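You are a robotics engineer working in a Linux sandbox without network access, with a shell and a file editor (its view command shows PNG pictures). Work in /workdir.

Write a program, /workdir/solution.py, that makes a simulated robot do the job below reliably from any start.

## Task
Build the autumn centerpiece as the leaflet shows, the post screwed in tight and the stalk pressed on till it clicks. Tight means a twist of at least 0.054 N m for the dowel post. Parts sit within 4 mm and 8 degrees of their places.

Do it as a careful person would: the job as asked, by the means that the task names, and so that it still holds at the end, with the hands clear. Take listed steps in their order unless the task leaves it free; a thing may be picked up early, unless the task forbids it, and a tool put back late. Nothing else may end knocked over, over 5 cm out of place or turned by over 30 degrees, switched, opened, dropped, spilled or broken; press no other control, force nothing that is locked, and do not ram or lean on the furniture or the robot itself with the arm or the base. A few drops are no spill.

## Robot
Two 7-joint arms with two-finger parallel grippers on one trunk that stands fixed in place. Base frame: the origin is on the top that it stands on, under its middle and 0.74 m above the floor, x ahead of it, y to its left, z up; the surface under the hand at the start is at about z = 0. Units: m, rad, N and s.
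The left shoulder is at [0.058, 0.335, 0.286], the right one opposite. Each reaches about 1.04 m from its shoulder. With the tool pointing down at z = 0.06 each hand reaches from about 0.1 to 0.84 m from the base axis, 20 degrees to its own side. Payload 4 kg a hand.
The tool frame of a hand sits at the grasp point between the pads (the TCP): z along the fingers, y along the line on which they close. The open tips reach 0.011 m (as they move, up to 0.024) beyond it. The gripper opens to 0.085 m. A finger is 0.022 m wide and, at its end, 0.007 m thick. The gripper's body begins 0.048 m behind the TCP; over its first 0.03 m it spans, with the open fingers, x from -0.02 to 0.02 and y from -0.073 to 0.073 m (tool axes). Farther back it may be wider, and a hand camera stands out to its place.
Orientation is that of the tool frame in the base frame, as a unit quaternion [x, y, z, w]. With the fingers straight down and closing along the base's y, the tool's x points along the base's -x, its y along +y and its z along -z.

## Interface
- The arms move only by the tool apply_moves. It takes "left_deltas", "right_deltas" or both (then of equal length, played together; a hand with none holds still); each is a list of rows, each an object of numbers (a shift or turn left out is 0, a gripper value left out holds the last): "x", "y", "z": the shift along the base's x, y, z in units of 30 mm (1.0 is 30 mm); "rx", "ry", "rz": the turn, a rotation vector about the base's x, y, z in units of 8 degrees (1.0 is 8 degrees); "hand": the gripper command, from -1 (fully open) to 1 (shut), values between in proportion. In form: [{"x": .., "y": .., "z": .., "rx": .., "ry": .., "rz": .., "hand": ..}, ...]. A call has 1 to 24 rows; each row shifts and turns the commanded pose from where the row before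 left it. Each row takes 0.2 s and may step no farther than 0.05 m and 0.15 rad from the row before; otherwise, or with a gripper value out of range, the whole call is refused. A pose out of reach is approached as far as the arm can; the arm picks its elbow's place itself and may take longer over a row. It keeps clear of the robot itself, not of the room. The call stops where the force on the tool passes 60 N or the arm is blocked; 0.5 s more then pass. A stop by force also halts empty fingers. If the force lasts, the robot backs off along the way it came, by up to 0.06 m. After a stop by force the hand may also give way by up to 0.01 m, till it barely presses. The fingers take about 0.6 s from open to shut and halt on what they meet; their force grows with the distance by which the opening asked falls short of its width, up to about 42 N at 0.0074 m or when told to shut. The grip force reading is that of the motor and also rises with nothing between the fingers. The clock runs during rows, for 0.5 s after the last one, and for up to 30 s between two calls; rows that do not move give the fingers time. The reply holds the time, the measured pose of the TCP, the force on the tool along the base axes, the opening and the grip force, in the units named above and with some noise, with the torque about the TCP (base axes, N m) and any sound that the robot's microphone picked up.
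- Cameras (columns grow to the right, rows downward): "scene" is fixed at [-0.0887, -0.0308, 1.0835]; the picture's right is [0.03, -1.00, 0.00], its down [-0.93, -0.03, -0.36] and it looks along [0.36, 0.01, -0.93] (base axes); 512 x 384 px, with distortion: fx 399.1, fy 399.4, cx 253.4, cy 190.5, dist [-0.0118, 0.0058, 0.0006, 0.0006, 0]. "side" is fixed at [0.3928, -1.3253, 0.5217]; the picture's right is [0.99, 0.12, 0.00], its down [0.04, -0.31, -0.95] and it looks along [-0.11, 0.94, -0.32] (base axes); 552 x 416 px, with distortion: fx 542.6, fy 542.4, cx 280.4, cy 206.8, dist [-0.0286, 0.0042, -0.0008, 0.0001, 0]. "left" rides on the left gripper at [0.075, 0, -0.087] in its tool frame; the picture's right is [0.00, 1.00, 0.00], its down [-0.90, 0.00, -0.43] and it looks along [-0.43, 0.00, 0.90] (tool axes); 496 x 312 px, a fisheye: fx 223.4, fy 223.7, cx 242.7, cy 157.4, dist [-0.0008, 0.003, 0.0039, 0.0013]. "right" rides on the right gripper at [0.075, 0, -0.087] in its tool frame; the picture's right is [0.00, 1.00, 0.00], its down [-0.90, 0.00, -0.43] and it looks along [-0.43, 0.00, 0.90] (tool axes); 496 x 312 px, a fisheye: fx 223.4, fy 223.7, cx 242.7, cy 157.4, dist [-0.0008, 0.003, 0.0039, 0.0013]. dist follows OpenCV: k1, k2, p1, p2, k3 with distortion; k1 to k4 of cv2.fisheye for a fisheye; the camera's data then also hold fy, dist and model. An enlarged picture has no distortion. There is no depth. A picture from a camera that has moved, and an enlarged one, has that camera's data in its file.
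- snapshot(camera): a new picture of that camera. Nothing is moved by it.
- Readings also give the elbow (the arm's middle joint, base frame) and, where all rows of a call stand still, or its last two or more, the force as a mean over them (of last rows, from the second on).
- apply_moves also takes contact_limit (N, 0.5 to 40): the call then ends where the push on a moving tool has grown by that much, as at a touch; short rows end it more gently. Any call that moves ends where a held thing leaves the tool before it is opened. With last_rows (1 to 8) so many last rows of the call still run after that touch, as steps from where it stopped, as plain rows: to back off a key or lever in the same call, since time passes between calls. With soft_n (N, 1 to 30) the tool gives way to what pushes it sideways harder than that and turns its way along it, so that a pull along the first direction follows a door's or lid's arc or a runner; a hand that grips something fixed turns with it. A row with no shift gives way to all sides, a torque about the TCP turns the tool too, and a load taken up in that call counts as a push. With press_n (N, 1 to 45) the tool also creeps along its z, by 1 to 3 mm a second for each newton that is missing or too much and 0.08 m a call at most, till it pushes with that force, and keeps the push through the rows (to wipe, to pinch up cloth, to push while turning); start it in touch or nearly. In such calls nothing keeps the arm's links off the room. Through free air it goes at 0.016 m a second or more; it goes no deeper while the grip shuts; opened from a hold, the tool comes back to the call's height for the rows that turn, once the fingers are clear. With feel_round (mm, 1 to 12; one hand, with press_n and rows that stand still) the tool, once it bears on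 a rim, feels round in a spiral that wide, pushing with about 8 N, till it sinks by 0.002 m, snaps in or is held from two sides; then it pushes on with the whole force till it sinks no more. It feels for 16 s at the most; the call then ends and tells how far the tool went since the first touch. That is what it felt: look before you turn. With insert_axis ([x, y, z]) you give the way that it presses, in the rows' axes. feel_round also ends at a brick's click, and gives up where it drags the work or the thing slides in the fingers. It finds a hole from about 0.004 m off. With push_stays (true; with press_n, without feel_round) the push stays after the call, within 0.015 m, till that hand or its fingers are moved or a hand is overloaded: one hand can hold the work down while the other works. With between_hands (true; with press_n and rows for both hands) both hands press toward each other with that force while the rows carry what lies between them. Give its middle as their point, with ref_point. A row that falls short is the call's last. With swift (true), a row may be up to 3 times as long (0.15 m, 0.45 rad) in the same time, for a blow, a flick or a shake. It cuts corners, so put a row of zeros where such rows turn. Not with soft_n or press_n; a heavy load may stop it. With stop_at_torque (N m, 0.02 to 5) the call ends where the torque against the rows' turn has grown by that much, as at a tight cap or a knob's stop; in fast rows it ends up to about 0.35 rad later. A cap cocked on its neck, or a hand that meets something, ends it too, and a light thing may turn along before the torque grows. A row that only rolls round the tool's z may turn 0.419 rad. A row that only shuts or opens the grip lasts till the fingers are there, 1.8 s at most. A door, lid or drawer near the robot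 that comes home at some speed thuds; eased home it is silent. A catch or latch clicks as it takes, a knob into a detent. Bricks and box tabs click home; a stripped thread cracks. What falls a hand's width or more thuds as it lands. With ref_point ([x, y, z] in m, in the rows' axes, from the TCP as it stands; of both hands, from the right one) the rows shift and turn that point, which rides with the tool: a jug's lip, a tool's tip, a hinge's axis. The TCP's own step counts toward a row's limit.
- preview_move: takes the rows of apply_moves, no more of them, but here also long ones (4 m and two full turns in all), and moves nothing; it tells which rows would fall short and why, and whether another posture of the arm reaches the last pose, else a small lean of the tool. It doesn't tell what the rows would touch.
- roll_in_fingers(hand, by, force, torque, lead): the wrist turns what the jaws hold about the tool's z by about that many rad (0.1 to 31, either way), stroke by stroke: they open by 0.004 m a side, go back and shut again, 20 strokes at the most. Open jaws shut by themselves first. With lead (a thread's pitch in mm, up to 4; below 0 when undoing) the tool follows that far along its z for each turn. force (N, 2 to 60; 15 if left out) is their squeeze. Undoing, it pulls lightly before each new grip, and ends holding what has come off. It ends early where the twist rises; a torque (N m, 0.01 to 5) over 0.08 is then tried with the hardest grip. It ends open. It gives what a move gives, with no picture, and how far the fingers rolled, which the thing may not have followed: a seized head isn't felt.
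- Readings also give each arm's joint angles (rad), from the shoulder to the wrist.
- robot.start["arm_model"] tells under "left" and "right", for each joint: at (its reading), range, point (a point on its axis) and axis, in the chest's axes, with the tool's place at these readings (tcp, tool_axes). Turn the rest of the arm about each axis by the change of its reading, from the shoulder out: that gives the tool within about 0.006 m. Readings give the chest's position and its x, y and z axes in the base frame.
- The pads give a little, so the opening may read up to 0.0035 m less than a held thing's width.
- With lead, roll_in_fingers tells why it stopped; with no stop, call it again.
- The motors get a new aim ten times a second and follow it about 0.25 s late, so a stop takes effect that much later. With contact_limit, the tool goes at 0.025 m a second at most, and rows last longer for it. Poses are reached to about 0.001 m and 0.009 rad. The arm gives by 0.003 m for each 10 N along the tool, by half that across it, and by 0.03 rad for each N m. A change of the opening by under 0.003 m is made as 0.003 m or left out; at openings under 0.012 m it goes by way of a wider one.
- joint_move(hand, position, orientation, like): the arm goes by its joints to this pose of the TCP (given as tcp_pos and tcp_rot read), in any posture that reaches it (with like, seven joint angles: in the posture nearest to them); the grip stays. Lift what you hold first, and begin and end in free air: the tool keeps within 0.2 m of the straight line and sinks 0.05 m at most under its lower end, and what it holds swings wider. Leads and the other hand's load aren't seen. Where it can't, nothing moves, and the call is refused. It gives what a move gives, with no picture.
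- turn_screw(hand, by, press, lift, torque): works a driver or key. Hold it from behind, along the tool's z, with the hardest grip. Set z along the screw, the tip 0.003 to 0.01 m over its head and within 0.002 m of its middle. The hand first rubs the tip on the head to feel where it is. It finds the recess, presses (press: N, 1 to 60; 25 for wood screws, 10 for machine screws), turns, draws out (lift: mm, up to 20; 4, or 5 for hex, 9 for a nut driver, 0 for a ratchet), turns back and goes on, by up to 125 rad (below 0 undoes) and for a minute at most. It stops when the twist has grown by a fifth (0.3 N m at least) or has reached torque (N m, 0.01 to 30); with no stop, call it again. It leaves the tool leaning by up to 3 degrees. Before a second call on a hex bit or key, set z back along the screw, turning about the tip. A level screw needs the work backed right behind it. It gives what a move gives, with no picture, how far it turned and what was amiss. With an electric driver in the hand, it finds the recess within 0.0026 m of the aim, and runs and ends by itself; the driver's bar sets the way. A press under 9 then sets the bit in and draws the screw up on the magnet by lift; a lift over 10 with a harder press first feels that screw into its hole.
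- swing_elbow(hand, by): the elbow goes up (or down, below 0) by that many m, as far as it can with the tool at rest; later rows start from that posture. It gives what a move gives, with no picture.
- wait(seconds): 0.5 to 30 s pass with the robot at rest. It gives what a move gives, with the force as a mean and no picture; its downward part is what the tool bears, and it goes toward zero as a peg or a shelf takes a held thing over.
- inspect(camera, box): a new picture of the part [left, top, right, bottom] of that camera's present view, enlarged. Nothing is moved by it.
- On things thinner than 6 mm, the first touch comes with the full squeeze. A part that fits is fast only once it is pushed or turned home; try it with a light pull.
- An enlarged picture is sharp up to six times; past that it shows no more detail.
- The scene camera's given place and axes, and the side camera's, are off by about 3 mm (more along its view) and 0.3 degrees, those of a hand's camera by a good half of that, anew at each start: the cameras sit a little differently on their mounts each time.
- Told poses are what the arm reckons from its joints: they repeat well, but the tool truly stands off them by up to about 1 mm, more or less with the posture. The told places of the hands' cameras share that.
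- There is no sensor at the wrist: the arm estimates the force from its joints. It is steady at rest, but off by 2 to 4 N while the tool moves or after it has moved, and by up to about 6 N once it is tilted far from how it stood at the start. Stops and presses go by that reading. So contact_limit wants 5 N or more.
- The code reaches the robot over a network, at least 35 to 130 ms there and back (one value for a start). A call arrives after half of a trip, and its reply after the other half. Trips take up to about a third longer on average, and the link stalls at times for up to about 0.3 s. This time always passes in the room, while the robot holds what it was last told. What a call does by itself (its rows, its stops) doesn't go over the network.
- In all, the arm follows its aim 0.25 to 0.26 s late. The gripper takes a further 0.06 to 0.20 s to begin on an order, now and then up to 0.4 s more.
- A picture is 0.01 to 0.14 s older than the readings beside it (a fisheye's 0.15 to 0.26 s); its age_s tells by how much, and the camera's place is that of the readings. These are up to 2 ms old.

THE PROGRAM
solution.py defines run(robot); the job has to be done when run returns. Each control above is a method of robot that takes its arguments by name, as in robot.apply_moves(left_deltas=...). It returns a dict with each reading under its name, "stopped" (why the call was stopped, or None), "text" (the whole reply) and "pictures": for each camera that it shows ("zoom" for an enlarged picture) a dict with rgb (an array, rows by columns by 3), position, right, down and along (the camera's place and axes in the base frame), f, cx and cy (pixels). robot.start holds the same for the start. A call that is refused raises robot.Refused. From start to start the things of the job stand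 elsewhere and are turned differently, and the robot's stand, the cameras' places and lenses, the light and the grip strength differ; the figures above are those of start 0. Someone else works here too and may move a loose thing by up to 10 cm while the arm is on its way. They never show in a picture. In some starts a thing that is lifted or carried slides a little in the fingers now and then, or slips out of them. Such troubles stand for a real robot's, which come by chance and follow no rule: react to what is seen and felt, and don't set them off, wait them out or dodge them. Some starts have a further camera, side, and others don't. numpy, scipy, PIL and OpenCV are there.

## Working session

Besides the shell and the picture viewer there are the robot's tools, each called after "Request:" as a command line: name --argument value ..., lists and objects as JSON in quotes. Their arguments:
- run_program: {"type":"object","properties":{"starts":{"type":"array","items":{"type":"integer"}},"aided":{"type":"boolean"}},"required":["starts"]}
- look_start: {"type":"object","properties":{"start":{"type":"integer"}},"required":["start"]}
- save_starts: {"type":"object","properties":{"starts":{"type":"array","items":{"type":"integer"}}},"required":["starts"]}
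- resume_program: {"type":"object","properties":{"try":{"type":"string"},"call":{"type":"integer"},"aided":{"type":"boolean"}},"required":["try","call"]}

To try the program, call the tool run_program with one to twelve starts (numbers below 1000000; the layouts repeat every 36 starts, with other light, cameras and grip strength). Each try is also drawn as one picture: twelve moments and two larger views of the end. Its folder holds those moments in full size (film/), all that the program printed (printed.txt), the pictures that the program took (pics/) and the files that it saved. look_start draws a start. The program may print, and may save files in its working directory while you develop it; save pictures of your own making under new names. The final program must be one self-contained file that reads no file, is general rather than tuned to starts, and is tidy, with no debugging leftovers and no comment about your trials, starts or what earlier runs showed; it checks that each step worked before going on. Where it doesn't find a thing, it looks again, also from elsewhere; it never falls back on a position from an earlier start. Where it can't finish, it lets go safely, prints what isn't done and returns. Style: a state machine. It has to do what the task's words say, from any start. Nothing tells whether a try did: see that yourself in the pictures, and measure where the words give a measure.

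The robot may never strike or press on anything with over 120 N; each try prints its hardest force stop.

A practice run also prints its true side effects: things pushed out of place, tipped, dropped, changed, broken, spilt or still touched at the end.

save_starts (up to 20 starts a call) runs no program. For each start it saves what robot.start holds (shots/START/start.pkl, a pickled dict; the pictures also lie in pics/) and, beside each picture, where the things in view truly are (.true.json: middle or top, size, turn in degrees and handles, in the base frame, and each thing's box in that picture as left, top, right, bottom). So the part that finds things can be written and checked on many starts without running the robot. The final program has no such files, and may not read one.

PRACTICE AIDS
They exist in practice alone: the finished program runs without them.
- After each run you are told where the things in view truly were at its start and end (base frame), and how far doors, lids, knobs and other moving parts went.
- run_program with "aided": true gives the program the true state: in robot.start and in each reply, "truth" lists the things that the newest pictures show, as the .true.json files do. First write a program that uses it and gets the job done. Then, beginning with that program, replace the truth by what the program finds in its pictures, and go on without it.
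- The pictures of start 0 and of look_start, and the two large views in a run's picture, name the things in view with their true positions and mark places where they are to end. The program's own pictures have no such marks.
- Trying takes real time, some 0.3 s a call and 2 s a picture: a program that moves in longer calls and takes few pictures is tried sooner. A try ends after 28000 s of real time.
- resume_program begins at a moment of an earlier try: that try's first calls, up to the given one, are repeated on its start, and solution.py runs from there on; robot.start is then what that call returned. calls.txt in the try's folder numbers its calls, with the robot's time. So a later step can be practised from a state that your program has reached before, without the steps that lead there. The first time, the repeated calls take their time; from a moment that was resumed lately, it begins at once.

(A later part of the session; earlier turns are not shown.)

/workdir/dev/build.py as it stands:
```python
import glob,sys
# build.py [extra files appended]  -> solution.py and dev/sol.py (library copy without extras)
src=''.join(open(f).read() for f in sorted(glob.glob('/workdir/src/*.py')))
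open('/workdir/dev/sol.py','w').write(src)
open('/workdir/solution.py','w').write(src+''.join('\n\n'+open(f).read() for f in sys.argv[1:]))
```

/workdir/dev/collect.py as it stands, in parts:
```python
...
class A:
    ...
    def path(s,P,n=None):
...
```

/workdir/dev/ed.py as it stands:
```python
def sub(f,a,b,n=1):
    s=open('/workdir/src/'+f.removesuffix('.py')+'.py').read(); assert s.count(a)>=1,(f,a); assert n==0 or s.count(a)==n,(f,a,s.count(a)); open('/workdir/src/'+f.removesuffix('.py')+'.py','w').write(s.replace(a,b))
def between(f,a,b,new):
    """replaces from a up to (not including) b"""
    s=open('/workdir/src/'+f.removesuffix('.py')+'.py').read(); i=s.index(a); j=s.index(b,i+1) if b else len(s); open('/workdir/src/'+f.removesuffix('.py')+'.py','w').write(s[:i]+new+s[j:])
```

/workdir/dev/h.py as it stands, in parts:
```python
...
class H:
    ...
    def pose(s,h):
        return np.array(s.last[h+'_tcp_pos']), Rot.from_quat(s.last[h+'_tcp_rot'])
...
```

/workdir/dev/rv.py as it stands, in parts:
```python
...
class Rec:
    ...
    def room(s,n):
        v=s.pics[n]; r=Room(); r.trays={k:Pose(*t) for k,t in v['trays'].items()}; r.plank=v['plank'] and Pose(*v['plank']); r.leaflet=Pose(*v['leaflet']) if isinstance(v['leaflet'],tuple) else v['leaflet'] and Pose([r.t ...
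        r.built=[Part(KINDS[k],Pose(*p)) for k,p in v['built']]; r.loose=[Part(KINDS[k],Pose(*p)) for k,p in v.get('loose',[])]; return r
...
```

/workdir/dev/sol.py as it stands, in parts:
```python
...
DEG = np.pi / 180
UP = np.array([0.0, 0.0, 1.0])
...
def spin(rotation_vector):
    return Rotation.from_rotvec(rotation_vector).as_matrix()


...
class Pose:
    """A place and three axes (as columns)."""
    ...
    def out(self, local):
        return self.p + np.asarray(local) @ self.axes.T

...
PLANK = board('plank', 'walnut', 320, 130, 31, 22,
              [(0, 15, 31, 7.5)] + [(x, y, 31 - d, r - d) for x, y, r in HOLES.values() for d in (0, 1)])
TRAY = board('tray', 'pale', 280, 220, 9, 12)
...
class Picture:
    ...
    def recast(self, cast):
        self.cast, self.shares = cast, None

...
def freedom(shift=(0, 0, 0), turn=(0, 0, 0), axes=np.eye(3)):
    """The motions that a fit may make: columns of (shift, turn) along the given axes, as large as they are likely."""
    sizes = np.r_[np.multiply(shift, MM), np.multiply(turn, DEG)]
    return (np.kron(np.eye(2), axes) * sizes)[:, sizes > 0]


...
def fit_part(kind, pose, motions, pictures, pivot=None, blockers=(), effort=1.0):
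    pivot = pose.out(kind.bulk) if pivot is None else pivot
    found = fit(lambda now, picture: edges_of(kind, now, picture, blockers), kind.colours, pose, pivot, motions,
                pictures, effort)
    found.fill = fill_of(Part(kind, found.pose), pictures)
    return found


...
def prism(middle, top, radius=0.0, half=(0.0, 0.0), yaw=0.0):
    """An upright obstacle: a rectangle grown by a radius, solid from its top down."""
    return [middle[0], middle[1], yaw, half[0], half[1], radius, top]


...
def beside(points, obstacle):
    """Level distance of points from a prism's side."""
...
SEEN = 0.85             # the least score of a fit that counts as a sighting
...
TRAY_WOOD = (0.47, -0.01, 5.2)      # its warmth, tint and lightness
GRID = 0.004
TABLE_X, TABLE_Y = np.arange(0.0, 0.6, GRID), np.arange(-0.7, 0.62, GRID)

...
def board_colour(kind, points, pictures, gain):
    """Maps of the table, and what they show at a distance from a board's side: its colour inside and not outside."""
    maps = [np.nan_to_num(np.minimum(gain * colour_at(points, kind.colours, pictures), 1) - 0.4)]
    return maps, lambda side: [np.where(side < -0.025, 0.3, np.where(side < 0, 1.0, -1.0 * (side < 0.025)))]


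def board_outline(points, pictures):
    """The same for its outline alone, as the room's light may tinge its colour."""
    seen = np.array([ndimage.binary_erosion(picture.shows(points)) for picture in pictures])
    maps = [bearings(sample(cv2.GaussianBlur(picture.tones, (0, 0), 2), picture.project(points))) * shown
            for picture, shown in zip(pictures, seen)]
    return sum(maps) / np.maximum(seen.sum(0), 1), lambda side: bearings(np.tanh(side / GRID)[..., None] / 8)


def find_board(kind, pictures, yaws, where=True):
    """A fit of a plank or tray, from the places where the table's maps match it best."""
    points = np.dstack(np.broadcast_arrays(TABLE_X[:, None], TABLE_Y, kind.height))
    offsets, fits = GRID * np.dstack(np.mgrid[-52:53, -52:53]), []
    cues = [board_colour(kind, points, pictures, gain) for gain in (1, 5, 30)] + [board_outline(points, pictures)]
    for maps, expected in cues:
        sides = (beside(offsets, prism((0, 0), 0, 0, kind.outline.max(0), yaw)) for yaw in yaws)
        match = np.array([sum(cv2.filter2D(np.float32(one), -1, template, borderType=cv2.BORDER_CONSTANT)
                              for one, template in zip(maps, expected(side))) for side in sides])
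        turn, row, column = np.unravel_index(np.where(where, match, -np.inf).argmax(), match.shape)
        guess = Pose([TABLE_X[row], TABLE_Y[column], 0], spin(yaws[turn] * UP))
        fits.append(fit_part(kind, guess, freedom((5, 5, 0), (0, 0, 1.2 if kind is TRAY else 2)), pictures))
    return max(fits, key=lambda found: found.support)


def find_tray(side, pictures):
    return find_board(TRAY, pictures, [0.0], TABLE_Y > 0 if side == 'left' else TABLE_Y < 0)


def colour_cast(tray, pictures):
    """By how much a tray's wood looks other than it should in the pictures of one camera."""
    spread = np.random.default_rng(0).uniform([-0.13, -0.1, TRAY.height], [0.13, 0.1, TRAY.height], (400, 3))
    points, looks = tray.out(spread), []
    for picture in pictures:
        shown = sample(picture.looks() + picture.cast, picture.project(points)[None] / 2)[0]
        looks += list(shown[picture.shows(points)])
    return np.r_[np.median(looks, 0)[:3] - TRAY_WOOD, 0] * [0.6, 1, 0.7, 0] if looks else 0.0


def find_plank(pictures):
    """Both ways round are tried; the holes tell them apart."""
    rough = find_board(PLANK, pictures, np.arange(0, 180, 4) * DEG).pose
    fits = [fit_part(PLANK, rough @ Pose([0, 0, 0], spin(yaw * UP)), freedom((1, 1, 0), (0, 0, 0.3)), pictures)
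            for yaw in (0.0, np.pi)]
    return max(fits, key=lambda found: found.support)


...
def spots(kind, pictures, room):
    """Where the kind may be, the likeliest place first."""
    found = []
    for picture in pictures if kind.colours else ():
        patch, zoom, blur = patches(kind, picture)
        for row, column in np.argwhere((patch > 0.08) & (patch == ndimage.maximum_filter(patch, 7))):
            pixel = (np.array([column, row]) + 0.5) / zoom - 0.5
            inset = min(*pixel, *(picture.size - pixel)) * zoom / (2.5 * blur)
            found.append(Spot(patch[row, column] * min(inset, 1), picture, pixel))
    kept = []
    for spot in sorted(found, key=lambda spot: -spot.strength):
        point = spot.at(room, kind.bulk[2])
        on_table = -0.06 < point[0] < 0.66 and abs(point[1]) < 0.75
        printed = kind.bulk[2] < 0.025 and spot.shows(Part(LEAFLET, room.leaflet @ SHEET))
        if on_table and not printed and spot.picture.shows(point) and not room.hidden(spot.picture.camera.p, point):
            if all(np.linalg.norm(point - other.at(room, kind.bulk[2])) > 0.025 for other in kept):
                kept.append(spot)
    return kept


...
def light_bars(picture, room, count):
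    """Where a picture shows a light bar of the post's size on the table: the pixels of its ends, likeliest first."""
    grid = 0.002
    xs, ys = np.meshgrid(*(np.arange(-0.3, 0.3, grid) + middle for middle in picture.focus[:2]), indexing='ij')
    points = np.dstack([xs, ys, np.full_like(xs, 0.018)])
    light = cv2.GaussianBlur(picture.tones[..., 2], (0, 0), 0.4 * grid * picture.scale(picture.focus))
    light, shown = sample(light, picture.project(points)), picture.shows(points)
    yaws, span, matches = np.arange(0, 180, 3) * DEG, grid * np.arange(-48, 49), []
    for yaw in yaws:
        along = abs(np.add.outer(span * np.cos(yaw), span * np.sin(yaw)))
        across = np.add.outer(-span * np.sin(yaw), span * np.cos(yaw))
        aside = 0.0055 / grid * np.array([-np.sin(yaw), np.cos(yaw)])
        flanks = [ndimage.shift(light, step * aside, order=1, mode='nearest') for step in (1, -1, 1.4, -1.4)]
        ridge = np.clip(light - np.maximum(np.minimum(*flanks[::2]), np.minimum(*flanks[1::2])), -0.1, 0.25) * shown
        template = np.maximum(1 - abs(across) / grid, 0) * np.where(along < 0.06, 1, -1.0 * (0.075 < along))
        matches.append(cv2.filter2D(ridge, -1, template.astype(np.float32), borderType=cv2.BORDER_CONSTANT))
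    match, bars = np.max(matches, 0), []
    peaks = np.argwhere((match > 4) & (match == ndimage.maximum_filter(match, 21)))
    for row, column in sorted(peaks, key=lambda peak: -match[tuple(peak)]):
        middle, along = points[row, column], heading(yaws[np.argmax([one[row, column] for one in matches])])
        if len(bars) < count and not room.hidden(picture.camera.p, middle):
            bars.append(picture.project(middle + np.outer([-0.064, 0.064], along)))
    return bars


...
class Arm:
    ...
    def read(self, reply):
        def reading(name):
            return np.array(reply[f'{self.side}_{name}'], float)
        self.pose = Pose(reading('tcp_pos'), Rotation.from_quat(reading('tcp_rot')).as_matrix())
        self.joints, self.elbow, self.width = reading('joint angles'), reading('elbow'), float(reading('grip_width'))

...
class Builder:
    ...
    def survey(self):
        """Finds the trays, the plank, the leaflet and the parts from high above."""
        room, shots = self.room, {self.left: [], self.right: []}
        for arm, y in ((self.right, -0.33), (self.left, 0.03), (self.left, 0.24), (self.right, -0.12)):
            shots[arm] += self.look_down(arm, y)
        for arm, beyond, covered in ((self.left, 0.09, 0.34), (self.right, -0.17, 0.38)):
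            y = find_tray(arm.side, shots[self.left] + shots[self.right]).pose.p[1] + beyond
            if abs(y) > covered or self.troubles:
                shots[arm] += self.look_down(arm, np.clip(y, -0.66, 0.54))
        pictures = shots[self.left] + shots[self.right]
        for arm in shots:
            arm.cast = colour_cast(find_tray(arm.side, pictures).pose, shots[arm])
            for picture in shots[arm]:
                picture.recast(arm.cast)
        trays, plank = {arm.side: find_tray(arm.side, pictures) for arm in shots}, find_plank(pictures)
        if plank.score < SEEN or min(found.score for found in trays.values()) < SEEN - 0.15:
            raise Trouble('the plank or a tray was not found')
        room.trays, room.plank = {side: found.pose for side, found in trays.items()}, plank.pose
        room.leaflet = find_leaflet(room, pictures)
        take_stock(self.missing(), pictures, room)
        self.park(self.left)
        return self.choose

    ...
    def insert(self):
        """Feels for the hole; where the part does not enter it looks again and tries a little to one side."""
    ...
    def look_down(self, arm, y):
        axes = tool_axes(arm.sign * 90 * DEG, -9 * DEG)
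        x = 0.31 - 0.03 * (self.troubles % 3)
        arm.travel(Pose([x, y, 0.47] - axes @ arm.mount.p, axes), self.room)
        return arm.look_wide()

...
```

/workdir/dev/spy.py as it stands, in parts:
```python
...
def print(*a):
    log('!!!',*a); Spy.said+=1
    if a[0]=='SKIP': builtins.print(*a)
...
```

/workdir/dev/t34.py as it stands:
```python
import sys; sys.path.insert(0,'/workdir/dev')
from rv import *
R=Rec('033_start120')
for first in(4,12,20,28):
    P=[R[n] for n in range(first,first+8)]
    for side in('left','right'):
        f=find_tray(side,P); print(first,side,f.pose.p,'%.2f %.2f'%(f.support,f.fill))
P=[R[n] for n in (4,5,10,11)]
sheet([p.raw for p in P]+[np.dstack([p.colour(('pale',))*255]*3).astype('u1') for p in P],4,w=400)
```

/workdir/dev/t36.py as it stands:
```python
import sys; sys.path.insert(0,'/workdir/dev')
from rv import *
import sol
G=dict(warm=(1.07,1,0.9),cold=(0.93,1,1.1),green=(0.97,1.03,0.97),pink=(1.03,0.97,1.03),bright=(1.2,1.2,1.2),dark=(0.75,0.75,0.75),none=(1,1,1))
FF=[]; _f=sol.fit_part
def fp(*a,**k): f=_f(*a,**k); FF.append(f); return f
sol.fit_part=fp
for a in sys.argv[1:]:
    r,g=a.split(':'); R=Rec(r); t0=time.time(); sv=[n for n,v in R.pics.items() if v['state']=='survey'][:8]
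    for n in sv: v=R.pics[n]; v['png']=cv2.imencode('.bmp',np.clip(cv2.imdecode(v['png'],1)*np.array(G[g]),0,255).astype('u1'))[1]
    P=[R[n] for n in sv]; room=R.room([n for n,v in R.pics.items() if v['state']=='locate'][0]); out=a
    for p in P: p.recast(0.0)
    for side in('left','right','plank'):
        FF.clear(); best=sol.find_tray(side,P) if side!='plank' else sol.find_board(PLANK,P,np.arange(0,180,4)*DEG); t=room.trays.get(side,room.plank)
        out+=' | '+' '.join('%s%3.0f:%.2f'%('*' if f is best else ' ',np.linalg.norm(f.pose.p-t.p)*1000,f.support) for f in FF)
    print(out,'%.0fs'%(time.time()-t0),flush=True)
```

```bash
cd /workdir/dev && python3 - <<'EOF'
from ed import *
between('d2_find','def find_board(','def find_tray(','''def peaks_of(match, apart, least):
    """The cells of a map that stand out from those around them, the highest first."""
    cells = np.argwhere((match > least) & (match == ndimage.maximum_filter(match, apart)))
    return sorted(map(tuple, cells), key=lambda cell: -match[cell])


def find_board(kind, pictures, yaws, where=True):
    """The best fit of a plank or tray, from the places where the table's maps match it well."""
    points = np.dstack(np.broadcast_arrays(TABLE_X[:, None], TABLE_Y, kind.height))
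    offsets, guesses = GRID * np.dstack(np.mgrid[-52:53, -52:53]), set()
    cues = [board_colour(kind, points, pictures, gain) for gain in (1, 5, 30)] + [board_outline(points, pictures)]
    for maps, expected in cues:
        sides = (beside(offsets, prism((0, 0), 0, 0, kind.outline.max(0), yaw)) for yaw in yaws)
        match = np.array([sum(cv2.filter2D(np.float32(one), -1, template, borderType=cv2.BORDER_CONSTANT)
                              for one, template in zip(maps, expected(side))) for side in sides])
        for row, column in peaks_of(np.where(where, match.max(0), -np.inf), 21, -np.inf)[:3]:
            guesses.add((TABLE_X[row], TABLE_Y[column], yaws[match[:, row, column].argmax()]))
    motions = freedom((5, 5, 0), (0, 0, 1.2 if kind is TRAY else 2))
    fits = [fit_part(kind, Pose([x, y, 0], spin(yaw * UP)), motions, pictures) for x, y, yaw in sorted(guesses)]
    return max(fits, key=lambda found: found.support)


''')
sub('d2_find','''    peaks = np.argwhere((match > 4) & (match == ndimage.maximum_filter(match, 21)))
    for row, column in sorted(peaks, key=lambda peak: -match[tuple(peak)]):
''','''    for row, column in peaks_of(match, 21, 4):
''')
sub('d2_find','''        for row, column in np.argwhere((patch > 0.08) & (patch == ndimage.maximum_filter(patch, 7))):
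''','''        for row, column in peaks_of(patch, 7, 0.08):
''')
EOF
cd /workdir && python3 dev/build.py && sed -i "s|out+=' . '+' '.join('%s%3.0f:%.2f'.*|e=lambda f:np.linalg.norm(f.pose.p-t.p)*1000; out+=' \| n%d best %3.0f:%.2f wrong %.2f'%(len(FF),e(best),best.support,max([f.support for f in FF if e(f)>5]+[0]))|" dev/t36.py && tail -3 dev/t36.py && (python3 dev/t36.py 033_start120:none 033_start120:warm 033_start120:cold 033_start120:bright 033_start120:pink 033_start120:dark 033_start120:green 028_start77:cold 028_start77:warm 033_start119:warm 033_start121:warm 033_start122:warm > /tmp/a1.txt 2>&1 &  python3 dev/t36.py 033_start123:warm 033_start124:warm 033_start125:warm 033_start119:cold 033_start121:cold 033_start122:cold 033_start123:cold 033_start124:cold 033_start125:cold 032_start108:bright 032_start109:pink 032_start110:green > /tmp/a2.txt 2>&1; wait); cat /tmp/a1.txt /tmp/a2.txt
```

```text
        FF.clear(); best=sol.find_tray(side,P) if side!='plank' else sol.find_board(PLANK,P,np.arange(0,180,4)*DEG); t=room.trays.get(side,room.plank)
        e=lambda f:np.linalg.norm(f.pose.p-t.p)*1000; out+=' | n%d best %3.0f:%.2f wrong %.2f'%(len(FF),e(best),best.support,max([f.support for f in FF if e(f)>5]+[0]))
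    print(out,'%.0fs'%(time.time()-t0),flush=True)
033_start120:none | n11 best   0:0.75 wrong 0.43 | n11 best   0:0.66 wrong 0.27 | n9 best   0:1.09 wrong 0.09 28s
033_start120:warm | n10 best   0:0.79 wrong 0.43 | n11 best   1:0.60 wrong 0.32 | n10 best   0:1.07 wrong 0.08 28s
033_start120:cold | n12 best   0:0.60 wrong 0.53 | n11 best   0:0.76 wrong 0.29 | n10 best   0:1.07 wrong 0.09 31s
033_start120:bright | n11 best   0:0.76 wrong 0.44 | n10 best   0:0.72 wrong 0.39 | n10 best   0:1.08 wrong 0.04 28s
033_start120:pink | n10 best   0:0.56 wrong 0.49 | n8 best   1:0.56 wrong 0.30 | n12 best   0:0.97 wrong 0.12 29s
033_start120:dark | n10 best   0:0.70 wrong 0.51 | n10 best   1:0.68 wrong 0.29 | n10 best   0:1.08 wrong 0.09 29s
033_start120:green | n11 best   0:0.63 wrong 0.51 | n11 best   0:0.79 wrong 0.31 | n10 best   0:0.95 wrong 0.28 26s
028_start77:cold | n12 best   0:0.56 wrong 0.42 | n11 best   0:0.74 wrong 0.41 | n11 best   0:0.49 wrong 0.26 33s
028_start77:warm | n12 best   0:0.77 wrong 0.34 | n8 best   0:0.89 wrong 0.38 | n9 best   0:0.52 wrong 0.25 27s
033_start119:warm | n9 best   0:0.76 wrong 0.46 | n11 best   0:0.84 wrong 0.51 | n10 best   0:0.42 wrong 0.11 25s
033_start121:warm | n11 best   0:0.82 wrong 0.45 | n10 best   0:0.80 wrong 0.48 | n11 best   0:0.99 wrong 0.45 29s
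033_start122:warm | n9 best   1:0.82 wrong 0.51 | n9 best   0:0.64 wrong 0.20 | n8 best   0:0.83 wrong 0.11 19s
033_start123:warm | n9 best   0:0.73 wrong 0.62 | n9 best   0:0.72 wrong 0.37 | n10 best   0:0.71 wrong 0.11 28s
033_start124:warm | n10 best   1:0.77 wrong 0.41 | n9 best   1:0.73 wrong 0.41 | n7 best   0:0.60 wrong 0.20 25s
033_start125:warm | n11 best   0:0.72 wrong 0.51 | n8 best   0:0.83 wrong 0.33 | n8 best   0:1.02 wrong 0.09 23s
033_start119:cold | n12 best   1:0.62 wrong 0.38 | n12 best   0:0.70 wrong 0.44 | n8 best   0:0.41 wrong 0.21 24s
033_start121:cold | n10 best   1:0.64 wrong 0.42 | n12 best   0:0.62 wrong 0.52 | n9 best   0:1.00 wrong 0.14 29s
033_start122:cold | n10 best   1:0.58 wrong 0.42 | n9 best   1:0.71 wrong 0.31 | n10 best   0:0.77 wrong 0.01 32s
033_start123:cold | n9 best   0:0.62 wrong 0.41 | n9 best   0:0.77 wrong 0.44 | n8 best   0:0.63 wrong 0.13 26s
033_start124:cold | n8 best   1:0.64 wrong 0.43 | n9 best   1:0.74 wrong 0.38 | n10 best   0:0.57 wrong 0.20 29s
033_start125:cold | n11 best   0:0.65 wrong 0.23 | n11 best   0:0.69 wrong 0.40 | n9 best   0:0.98 wrong 0.09 27s
032_start108:bright | n10 best   0:0.75 wrong 0.44 | n10 best   0:0.90 wrong 0.49 | n10 best   0:0.77 wrong 0.04 29s
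032_start109:pink | n9 best   0:0.56 wrong 0.27 | n12 best   1:0.56 wrong 0.25 | n11 best   0:0.94 wrong 0.18 25s
032_start110:green | n12 best   1:0.57 wrong 0.37 | n10 best   0:0.58 wrong 0.36 | n10 best   0:0.40 wrong 0.18 23s
```

```bash
cd /workdir && cat > dev/t38.py <<'EOF'
import sys; sys.path.insert(0,'/workdir/dev')
from rv import *
import sol
FF=[]; _f=sol.fit_part
def fp(*a,**k): f=_f(*a,**k); FF.append(f); return f
sol.fit_part=fp
for r in sys.argv[1:]:
    R=Rec(r); sv=[n for n,v in R.pics.items() if v['state']=='survey'][:8]
    P=[R[n] for n in sv]; room=R.room([n for n,v in R.pics.items() if v['state']=='locate'][0]); out=r
    for p in P: p.recast(0.0)
    for side in('left','right'):
        FF.clear(); best=sol.find_tray(side,P); t=room.trays[side]
        FF.sort(key=lambda f:-f.support); w=[f for f in FF if np.linalg.norm(f.pose.p-t.p)>0.005][:2]
        out+=' | %s %.2f/%.2f '%(side[0],best.support,best.fill)+' '.join('(%d,%d)%.2f/%.2f'%(*((f.pose.p-t.p)[:2]*1000),f.support,f.fill) for f in w)
    print(out,flush=True)
EOF
(python3 dev/t38.py 033_start120 033_start123 033_start121 033_start122 033_start119 032_start108 032_start109 032_start110 > /tmp/a1.txt 2>&1 & python3 dev/t38.py 032_start111 032_start112 032_start113 032_start114 032_start115 032_start116 032_start117 032_start118 > /tmp/a2.txt 2>&1; wait); cat /tmp/a1.txt /tmp/a2.txt
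```

```text
033_start120 | l 0.75/0.76 (-82,0)0.43/0.28 (-83,0)0.42/0.26 | r 0.66/0.20 (23,220)0.27/0.00 (303,189)0.23/0.01
033_start123 | l 0.69/0.50 (68,272)0.57/0.14 (0,86)0.27/0.36 | r 0.83/0.56 (-83,0)0.42/0.25 (-84,0)0.42/0.24
033_start121 | l 0.78/0.64 (-145,0)0.35/0.32 (88,0)0.35/0.38 | r 0.77/0.85 (10,-220)0.50/0.40 (-61,0)0.42/0.45
033_start122 | l 0.75/0.69 (55,0)0.49/0.70 (-145,0)0.31/0.40 | r 0.72/0.53 (87,-362)0.25/0.00 (83,-362)0.25/0.00
033_start119 | l 0.68/0.56 (63,0)0.46/0.58 (-81,-1)0.41/0.45 | r 0.84/0.89 (-60,0)0.51/0.47 (-64,0)0.50/0.48
032_start108 | l 0.65/0.22 (-59,0)0.38/0.09 (153,1)0.17/0.10 | r 0.92/0.84 (-80,0)0.48/0.40 (141,0)0.29/0.47
032_start109 | l 0.72/0.64 (-82,0)0.41/0.16 (-82,0)0.41/0.17 | r 0.81/0.70 (-77,0)0.42/0.42 (-144,0)0.32/0.43
032_start110 | l 0.66/0.55 (62,0)0.49/0.52 (61,0)0.49/0.53 | r 0.77/0.80 (57,0)0.45/0.60 (-78,0)0.39/0.48
032_start111 | l 0.77/0.44 (58,0)0.53/0.64 (58,0)0.53/0.64 | r 0.75/0.65 (-85,0)0.41/0.45 (-80,0)0.41/0.49
032_start112 | l 0.84/0.68 (100,257)0.42/0.00 (0,71)0.33/0.53 | r 0.90/0.57 (0,-98)0.33/0.40 (25,220)0.22/0.03
032_start113 | l 0.79/0.61 (0,86)0.29/0.52 (0,72)0.28/0.53 | r 0.86/0.55 (-142,0)0.32/0.31 (0,-99)0.31/0.52
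032_start114 | l 0.84/0.28 (59,0)0.55/0.62 (-59,0)0.51/0.45 | r 0.89/0.64 (-77,0)0.48/0.32 (141,0)0.29/0.36
032_start115 | l 1.00/0.60 (64,0)0.56/0.63 (157,3)0.27/0.51 | r 0.81/0.76 (-74,0)0.40/0.49 (-143,0)0.30/0.51
032_start116 | l 0.78/0.54 (50,272)0.61/0.17 (47,271)0.60/0.19 | r 0.91/0.70 (0,-97)0.41/0.83 (134,0)0.34/0.39
032_start117 | l 0.70/0.04 (96,266)0.70/0.04 (-88,0)0.33/0.22 | r 1.08/0.79 (-143,0)0.37/0.38 (-143,0)0.37/0.39
032_start118 | l 0.72/0.52 (0,87)0.29/0.48 (0,86)0.28/0.48 | r 0.88/0.72 (141,0)0.28/0.46 (21,219)0.23/0.04
```

```bash
cd /workdir && cat > dev/t39.py <<'EOF'
import sys; sys.path.insert(0,'/workdir/dev')
from rv import *
for d in sorted(glob.glob('/workdir/runs/02[6-9]*')+glob.glob('/workdir/runs/03*')):
    try:
        R=Rec(d); v=[v for n,v in R.pics.items() if v['state']=='locate'][0]
        l,r=v['trays']['left'][0],v['trays']['right'][0]
        print(d[-12:],int(d.split('start')[1])%36,np.round(l[:2],3),np.round((l-r)[:2]*1000),end=' ; ')
    except Exception as e: pass
EOF
python3 dev/t39.py
```

```text
/026_start12 12 [0.3  0.18] [  0. 608.] ; /026_start15 15 [0.35 0.23] [  0. 607.] ; /026_start38 2 [0.35 0.33] [  0. 608.] ; /026_start40 4 [0.3  0.28] [  2. 609.] ; /026_start43 7 [0.35 0.43] [ -1. 608.] ; /026_start44 8 [0.3  0.23] [  3. 608.] ; /027_start46 10 [0.35 0.23] [  2. 609.] ; /027_start47 11 [0.35 0.33] [  1. 610.] ; /027_start48 12 [0.3  0.18] [  1. 608.] ; /027_start49 13 [0.35 0.33] [  6. 604.] ; /027_start50 14 [0.35 0.33] [  1. 607.] ; /027_start51 15 [0.35 0.23] [ -1. 608.] ; /027_start52 16 [0.35 0.33] [  2. 607.] ; /027_start53 17 [0.35 0.23] [  0. 608.] ; /027_start54 18 [0.35 0.13] [  2. 610.] ; /027_start55 19 [0.35 0.23] [  5. 608.] ; /027_start56 20 [0.35 0.13] [ -0. 609.] ; /027_start57 21 [0.35 0.13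] [  3. 607.] ; /028_start58 22 [0.35 0.13] [ -1. 608.] ; /028_start59 23 [0.3  0.23] [ -3. 609.] ; /028_start72 0 [0.35 0.28] [ -0. 608.] ; /028_start73 1 [0.35 0.18] [ -3. 609.] ; /028_start74 2 [0.35 0.33] [ -1. 608.] ; /028_start75 3 [0.35 0.23] [ -1. 609.] ; /028_start76 4 [0.3  0.28] [  0. 609.] ; /028_start77 5 [0.35 0.23] [ -2. 609.] ; /028_start78 6 [0.35 0.28] [  2. 610.] ; /028_start79 7 [0.35 0.43] [  1. 610.] ; /028_start80 8 [0.3  0.23] [  0. 609.] ; /028_start81 9 [0.35 0.13] [  1. 609.] ; /029_start82 10 [0.35 0.23] [ -1. 607.] ; /029_start83 11 [0.35 0.33] [  4. 609.] ; /029_start84 12 [0.3  0.18] [  2. 610.] ; /029_start85 13 [0.35 0.33] [  5. 604.] ; /030_start86 14 [0.35 0.33] [  2. 609.] ; /030_start87 15 [0.35 0.23] [ -0. 605.] ; /030_start88 16 [0.35 0.33] [  0. 608.] ; /030_start89 17 [0.35 0.23] [  2. 607.] ; /030_start90 18 [0.35 0.13] [  0. 608.] ; /030_start91 19 [0.35 0.23] [  1. 609.] ; /031_start87 15 [0.35 0.23] [ -0. 605.] ; /031_start88 16 [0.35 0.33] [  0. 608.] ; /031_start91 19 [0.35 0.23] [  1. 609.] ; /031_start92 20 [0.35 0.13] [  1. 609.] ; /031_start93 21 [0.35 0.13] [  1. 607.] ; /031_start94 22 [0.35 0.13] [  0. 609.] ; 032_start108 0 [0.35 0.28] [  3. 607.] ; 032_start109 1 [0.35 0.18] [  0. 608.] ; 032_start110 2 [0.35 0.33] [  1. 608.] ; 032_start111 3 [0.35 0.23] [  1. 609.] ; 032_start112 4 [0.3  0.28] [ -1. 610.] ; 032_start113 5 [0.35 0.23] [  1. 610.] ; 032_start114 6 [0.35 0.28] [  0. 607.] ; 032_start115 7 [0.35 0.43] [  1. 609.] ; 032_start116 8 [0.3  0.23] [ -1. 609.] ; 032_start117 9 [0.35 0.13] [ -1. 607.] ; 032_start118 10 [0.35 0.23] [  1. 610.] ; /032_start95 23 [0.3  0.23] [ -0. 609.] ; 033_start111 3 [0.35 0.23] [  0. 609.] ; 033_start119 11 [0.35 0.33] [  0. 608.] ; 033_start120 12 [0.3  0.18] [ -1. 608.] ;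 033_start121 13 [0.35 0.33] [  5. 602.] ; 033_start122 14 [0.35 0.33] [  2. 606.] ; 033_start123 15 [0.35 0.23] [ -0. 610.] ; 033_start124 16 [0.35 0.33] [  0. 609.] ; 033_start125 17 [0.35 0.23] [  1. 610.] ; 
```

```bash
cd /workdir/dev && python3 - <<'EOF'
from ed import *
sub('d2_find','''def find_board(kind, pictures, yaws, where=True):
    """The best fit of a plank or tray, from the places where the table's maps match it well."""''','''def board_fits(kind, pictures, yaws, where=True):
    """Fits of a plank or tray, from the places where the table's maps match it well."""''')
between('d2_find','''    fits = [fit_part(kind, Pose([x, y, 0], spin(yaw * UP))''','def colour_cast(','''    return [fit_part(kind, Pose([x, y, 0], spin(yaw * UP)), motions, pictures) for x, y, yaw in sorted(guesses)]


def find_trays(pictures):
    """Fits of both trays. Two that stand abreast at the usual distance bear each other out."""
    def worth(pair):
        left, right = pair
        return left.support + right.support + 0.4 * (np.linalg.norm(left.pose.p - right.pose.p - TRAY_SPAN) < 0.03)
    pairs = product(*(board_fits(TRAY, pictures, [0.0], sign * TABLE_Y > 0) for sign in (1, -1)))
    return dict(zip(('left', 'right'), max(pairs, key=worth)))


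''')
sub('d2_find','''GRID = 0.004
''','''TRAY_SPAN = (0, 0.61, 0)            # from the right one to the left one
GRID = 0.004
''')
sub('d2_find','''    rough = find_board(PLANK, pictures, np.arange(0, 180, 4) * DEG).pose
''','''    rough = max(board_fits(PLANK, pictures, np.arange(0, 180, 4) * DEG), key=lambda found: found.support).pose
''')
between('g_job','''        for arm, beyond, covered in ((self.left, 0.09, 0.34)''','''        if plank.score < SEEN or min(''','''        trays = find_trays(shots[self.left] + shots[self.right])
        for arm, beyond, covered in ((self.left, 0.09, 0.34), (self.right, -0.17, 0.38)):
            y = trays[arm.side].pose.p[1] + beyond
            if abs(y) > covered or self.troubles:
                shots[arm] += self.look_down(arm, np.clip(y, -0.66, 0.54))
        pictures = shots[self.left] + shots[self.right]
        trays = find_trays(pictures)
        for arm in shots:
            arm.cast = colour_cast(trays[arm.side].pose, shots[arm])
            for picture in shots[arm]:
                picture.recast(arm.cast)
        trays, plank = find_trays(pictures), find_plank(pictures)
''')
EOF
cd /workdir && python3 dev/build.py && grep -n "find_tray\|find_board" src/*.py dev/spy.py dev/osurvey*.py dev/t34.py; cat dev/osurvey2.py
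```

```text
src/d2_find.py:67:def find_trays(pictures):
src/g_job.py:99:        trays = find_trays(shots[self.left] + shots[self.right])
src/g_job.py:105:        trays = find_trays(pictures)
src/g_job.py:110:        trays, plank = find_trays(pictures), find_plank(pictures)
dev/osurvey.py:14:        own=[p for p in P if p.v['side']==s]; c=colour_cast(find_tray(s,P).pose,own)
dev/osurvey.py:16:    trays={s:find_tray(s,P) for s in('left','right')}; plank=find_plank(P)
dev/osurvey2.py:17:        own=[p for p in P if p.v['side']==s]; c=colour_cast(find_tray(s,P).pose,own)
dev/osurvey2.py:19:    trays={s:find_tray(s,P) for s in('left','right')}; plank=find_plank(P)
dev/t34.py:7:        f=find_tray(side,P); print(first,side,f.pose.p,'%.2f %.2f'%(f.support,f.fill))
# offline survey on recorded pictures
import sys; sys.path.insert(0,'/workdir/dev')
from rv import *
G=dict(warm=(1.07,1,0.9),cold=(0.93,1,1.1),green=(0.97,1.03,0.97),pink=(1.03,0.97,1.03),bright=(1.2,1.2,1.2),dark=(0.75,0.75,0.75),none=(1,1,1))
for a in sys.argv[1:]:
    r,g=a.split(':'); R=Rec(r); t0=time.time()
    for v in R.pics.values():
        if v['state']=='survey': v['png']=cv2.imencode('.bmp',np.clip(cv2.imdecode(v['png'],1)*np.array(G[g]),0,255).astype('u1'))[1]
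    sv=[n for n,v in R.pics.items() if v['state']=='survey']
    first=[sv[0]]
    for n in sv[1:]:
        if len(first)>=8 and np.linalg.norm(R.pics[n]['tool'][0][1]-R.pics[sv[0]]['tool'][0][1])<0.005 and R.pics[n]['side']=='right': break
        first.append(n)
    P=[R[n] for n in first]; T=[t for p in P for t in p.v['truth'] or []]
    for p in P: p.recast(0.0)
    for s in('left','right'):
        own=[p for p in P if p.v['side']==s]; c=colour_cast(find_tray(s,P).pose,own)
        for p in own: p.recast(c)
    trays={s:find_tray(s,P) for s in('left','right')}; plank=find_plank(P)
    room=Room({s:f.pose for s,f in trays.items()},plank.pose); room.leaflet=find_leaflet(room,P)
    take_stock([s.kind for s in STEPS],P,room); out=[]
    for p in room.loose:
        m=p.pose.out([0,0,0.054 if p.kind is CANDLE else p.kind.height/2]); c=[t for t in T if NAMES.get(t['name']) is p.kind]; tilt=np.degrees(np.arccos(np.clip(p.pose.axis[2],-1,1)))
        if not c: continue
        t=min(c,key=lambda t:np.linalg.norm(m-t['centre'])); e=np.linalg.norm(m-t['centre'])*1000
        if e>7 or (abs(tilt-t['tilt'])>12 and 'pumpkin' not in p.kind.name): out.append('%s off %.0f tilt %.0f/%d'%(p.kind.name,e,tilt,t['tilt']))
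    k=[s.kind for s in STEPS]
    for p in room.loose: k.remove(p.kind)
    print(a,len(P),'boards',' '.join('%.2f'%f.score for f in(plank,*trays.values())),'dy %.0f'%((room.trays['left'].p-room.trays['right'].p)[1]*1000),out,'MISSING',[x.name for x in k],'%.0fs'%(time.time()-t0),flush=True)
```

```bash
cd /workdir && python3 - <<'EOF'
s=open('dev/osurvey2.py').read()
s=s.replace("    for s in('left','right'):\n        own","    T0=find_trays(P[:8]); T1=find_trays(P)\n    for s in('left','right'):\n        own").replace("find_tray(s,P).pose,own","T1[s].pose,own").replace("trays={s:find_tray(s,P) for s in('left','right')}","trays=find_trays(P)")
s=s.replace("'dy %.0f'%","'first off %.0f'%max(np.linalg.norm(T0[s].pose.p-trays[s].pose.p)*1000 for s in T0),'dy %.0f'%")
open('dev/osurvey2.py','w').write(s)
EOF
(timeout 560 python3 dev/osurvey2.py 033_start120:none 032_start117:none 032_start116:none 032_start115:none 033_start120:pink 032_start117:warm 032_start115:cold > /tmp/a1.txt 2>&1 & timeout 560 python3 dev/osurvey2.py 031_start92:none 031_start93:none 031_start94:none 028_start79:none 028_start81:none 030_start90:none 028_start77:cold > /tmp/a2.txt 2>&1; wait); cat /tmp/a1.txt /tmp/a2.txt
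```

```text
033_start120:none 8 boards 1.64 1.25 1.24 first off 0 dy 608 ['cone off 22 tilt 1/108', 'holder off 7 tilt 61/0'] MISSING [] 95s
032_start117:none 10 boards 1.65 1.07 1.57 first off 0 dy 607 [] MISSING [] 76s
032_start116:none 10 boards 1.55 1.12 1.39 first off 0 dy 609 [] MISSING ['holder'] 81s
032_start115:none 10 boards 1.57 1.33 1.23 first off 0 dy 609 ['orange pumpkin off 12 tilt 38/0'] MISSING [] 76s
033_start120:pink 8 boards 1.63 1.24 1.24 first off 0 dy 608 ['cone off 4 tilt 65/108', 'holder off 5 tilt 174/0'] MISSING [] 76s
032_start117:warm 10 boards 1.64 1.08 1.54 first off 0 dy 607 [] MISSING [] 83s
031_start92:none 10 boards 1.68 1.21 1.43 first off 0 dy 609 [] MISSING [] 100s
031_start93:none 10 boards 1.45 1.22 1.45 first off 0 dy 607 [] MISSING [] 80s
031_start94:none 10 boards 1.64 1.09 1.41 first off 1 dy 609 [] MISSING [] 88s
028_start79:none 10 boards 1.50 1.21 1.31 first off 1 dy 610 [] MISSING ['holder'] 76s
028_start81:none 10 boards 1.66 1.11 1.56 first off 1 dy 609 [] MISSING [] 85s
030_start90:none 10 boards 1.60 1.15 1.55 first off 1 dy 608 [] MISSING [] 86s
```

```bash
cd /workdir && cat /tmp/cfg.py && cat dev/drop.py && echo 'Drop.chance=0.1; Spy.cap=4500' > /tmp/cfg.py && python3 dev/build.py dev/spy.py dev/drop.py /tmp/cfg.py && tail -5 solution.py && df -h /workdir | tail -1 && du -sh runs
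```

```text
Drop.only=[9,10,14,15]; Drop.kinds=(CANDLE,); Spy.cap=2200
# practice-only: drops parts in mid-carry
class Drop: chance=0.0; kinds=(); pending=False; rng=None; done=set(); only=None
_travel=Arm.travel
def travel(s,end,room,opening=None):
    B=Spy.B
    if s.load is not None and Spy.state=='carry' and B.step.name not in Drop.done:
        Drop.done.add(B.step.name)
        Drop.rng=Drop.rng or np.random.default_rng(int(abs(room.plank.p[1])*1e7))
        if Drop.rng.random()<Drop.chance or s.load.kind in Drop.kinds:
            P=s.route(s.aim,end,room); k=max(2,int(Drop.rng.uniform(0.15,1)*len(P)))
            s.play(P[:k-1]); s.play(P[k-1:k+1],0.085); s.set_fingers(0); log('    DROPPED at',s.pose.p*1000)
            raise Trouble('dropped on purpose')
    return _travel(s,end,room,opening)
Arm.travel=travel
_survey=Builder.survey
def survey(s):
    r=_survey(s)
    if Drop.only: s.todo=[STEPS[i] for i in Drop.only]
    return r
Builder.survey=survey
    return r
Builder.survey=survey


Drop.chance=0.1; Spy.cap=4500
/dev/vda        252G   16G   66G  20% /
15G	runs
```

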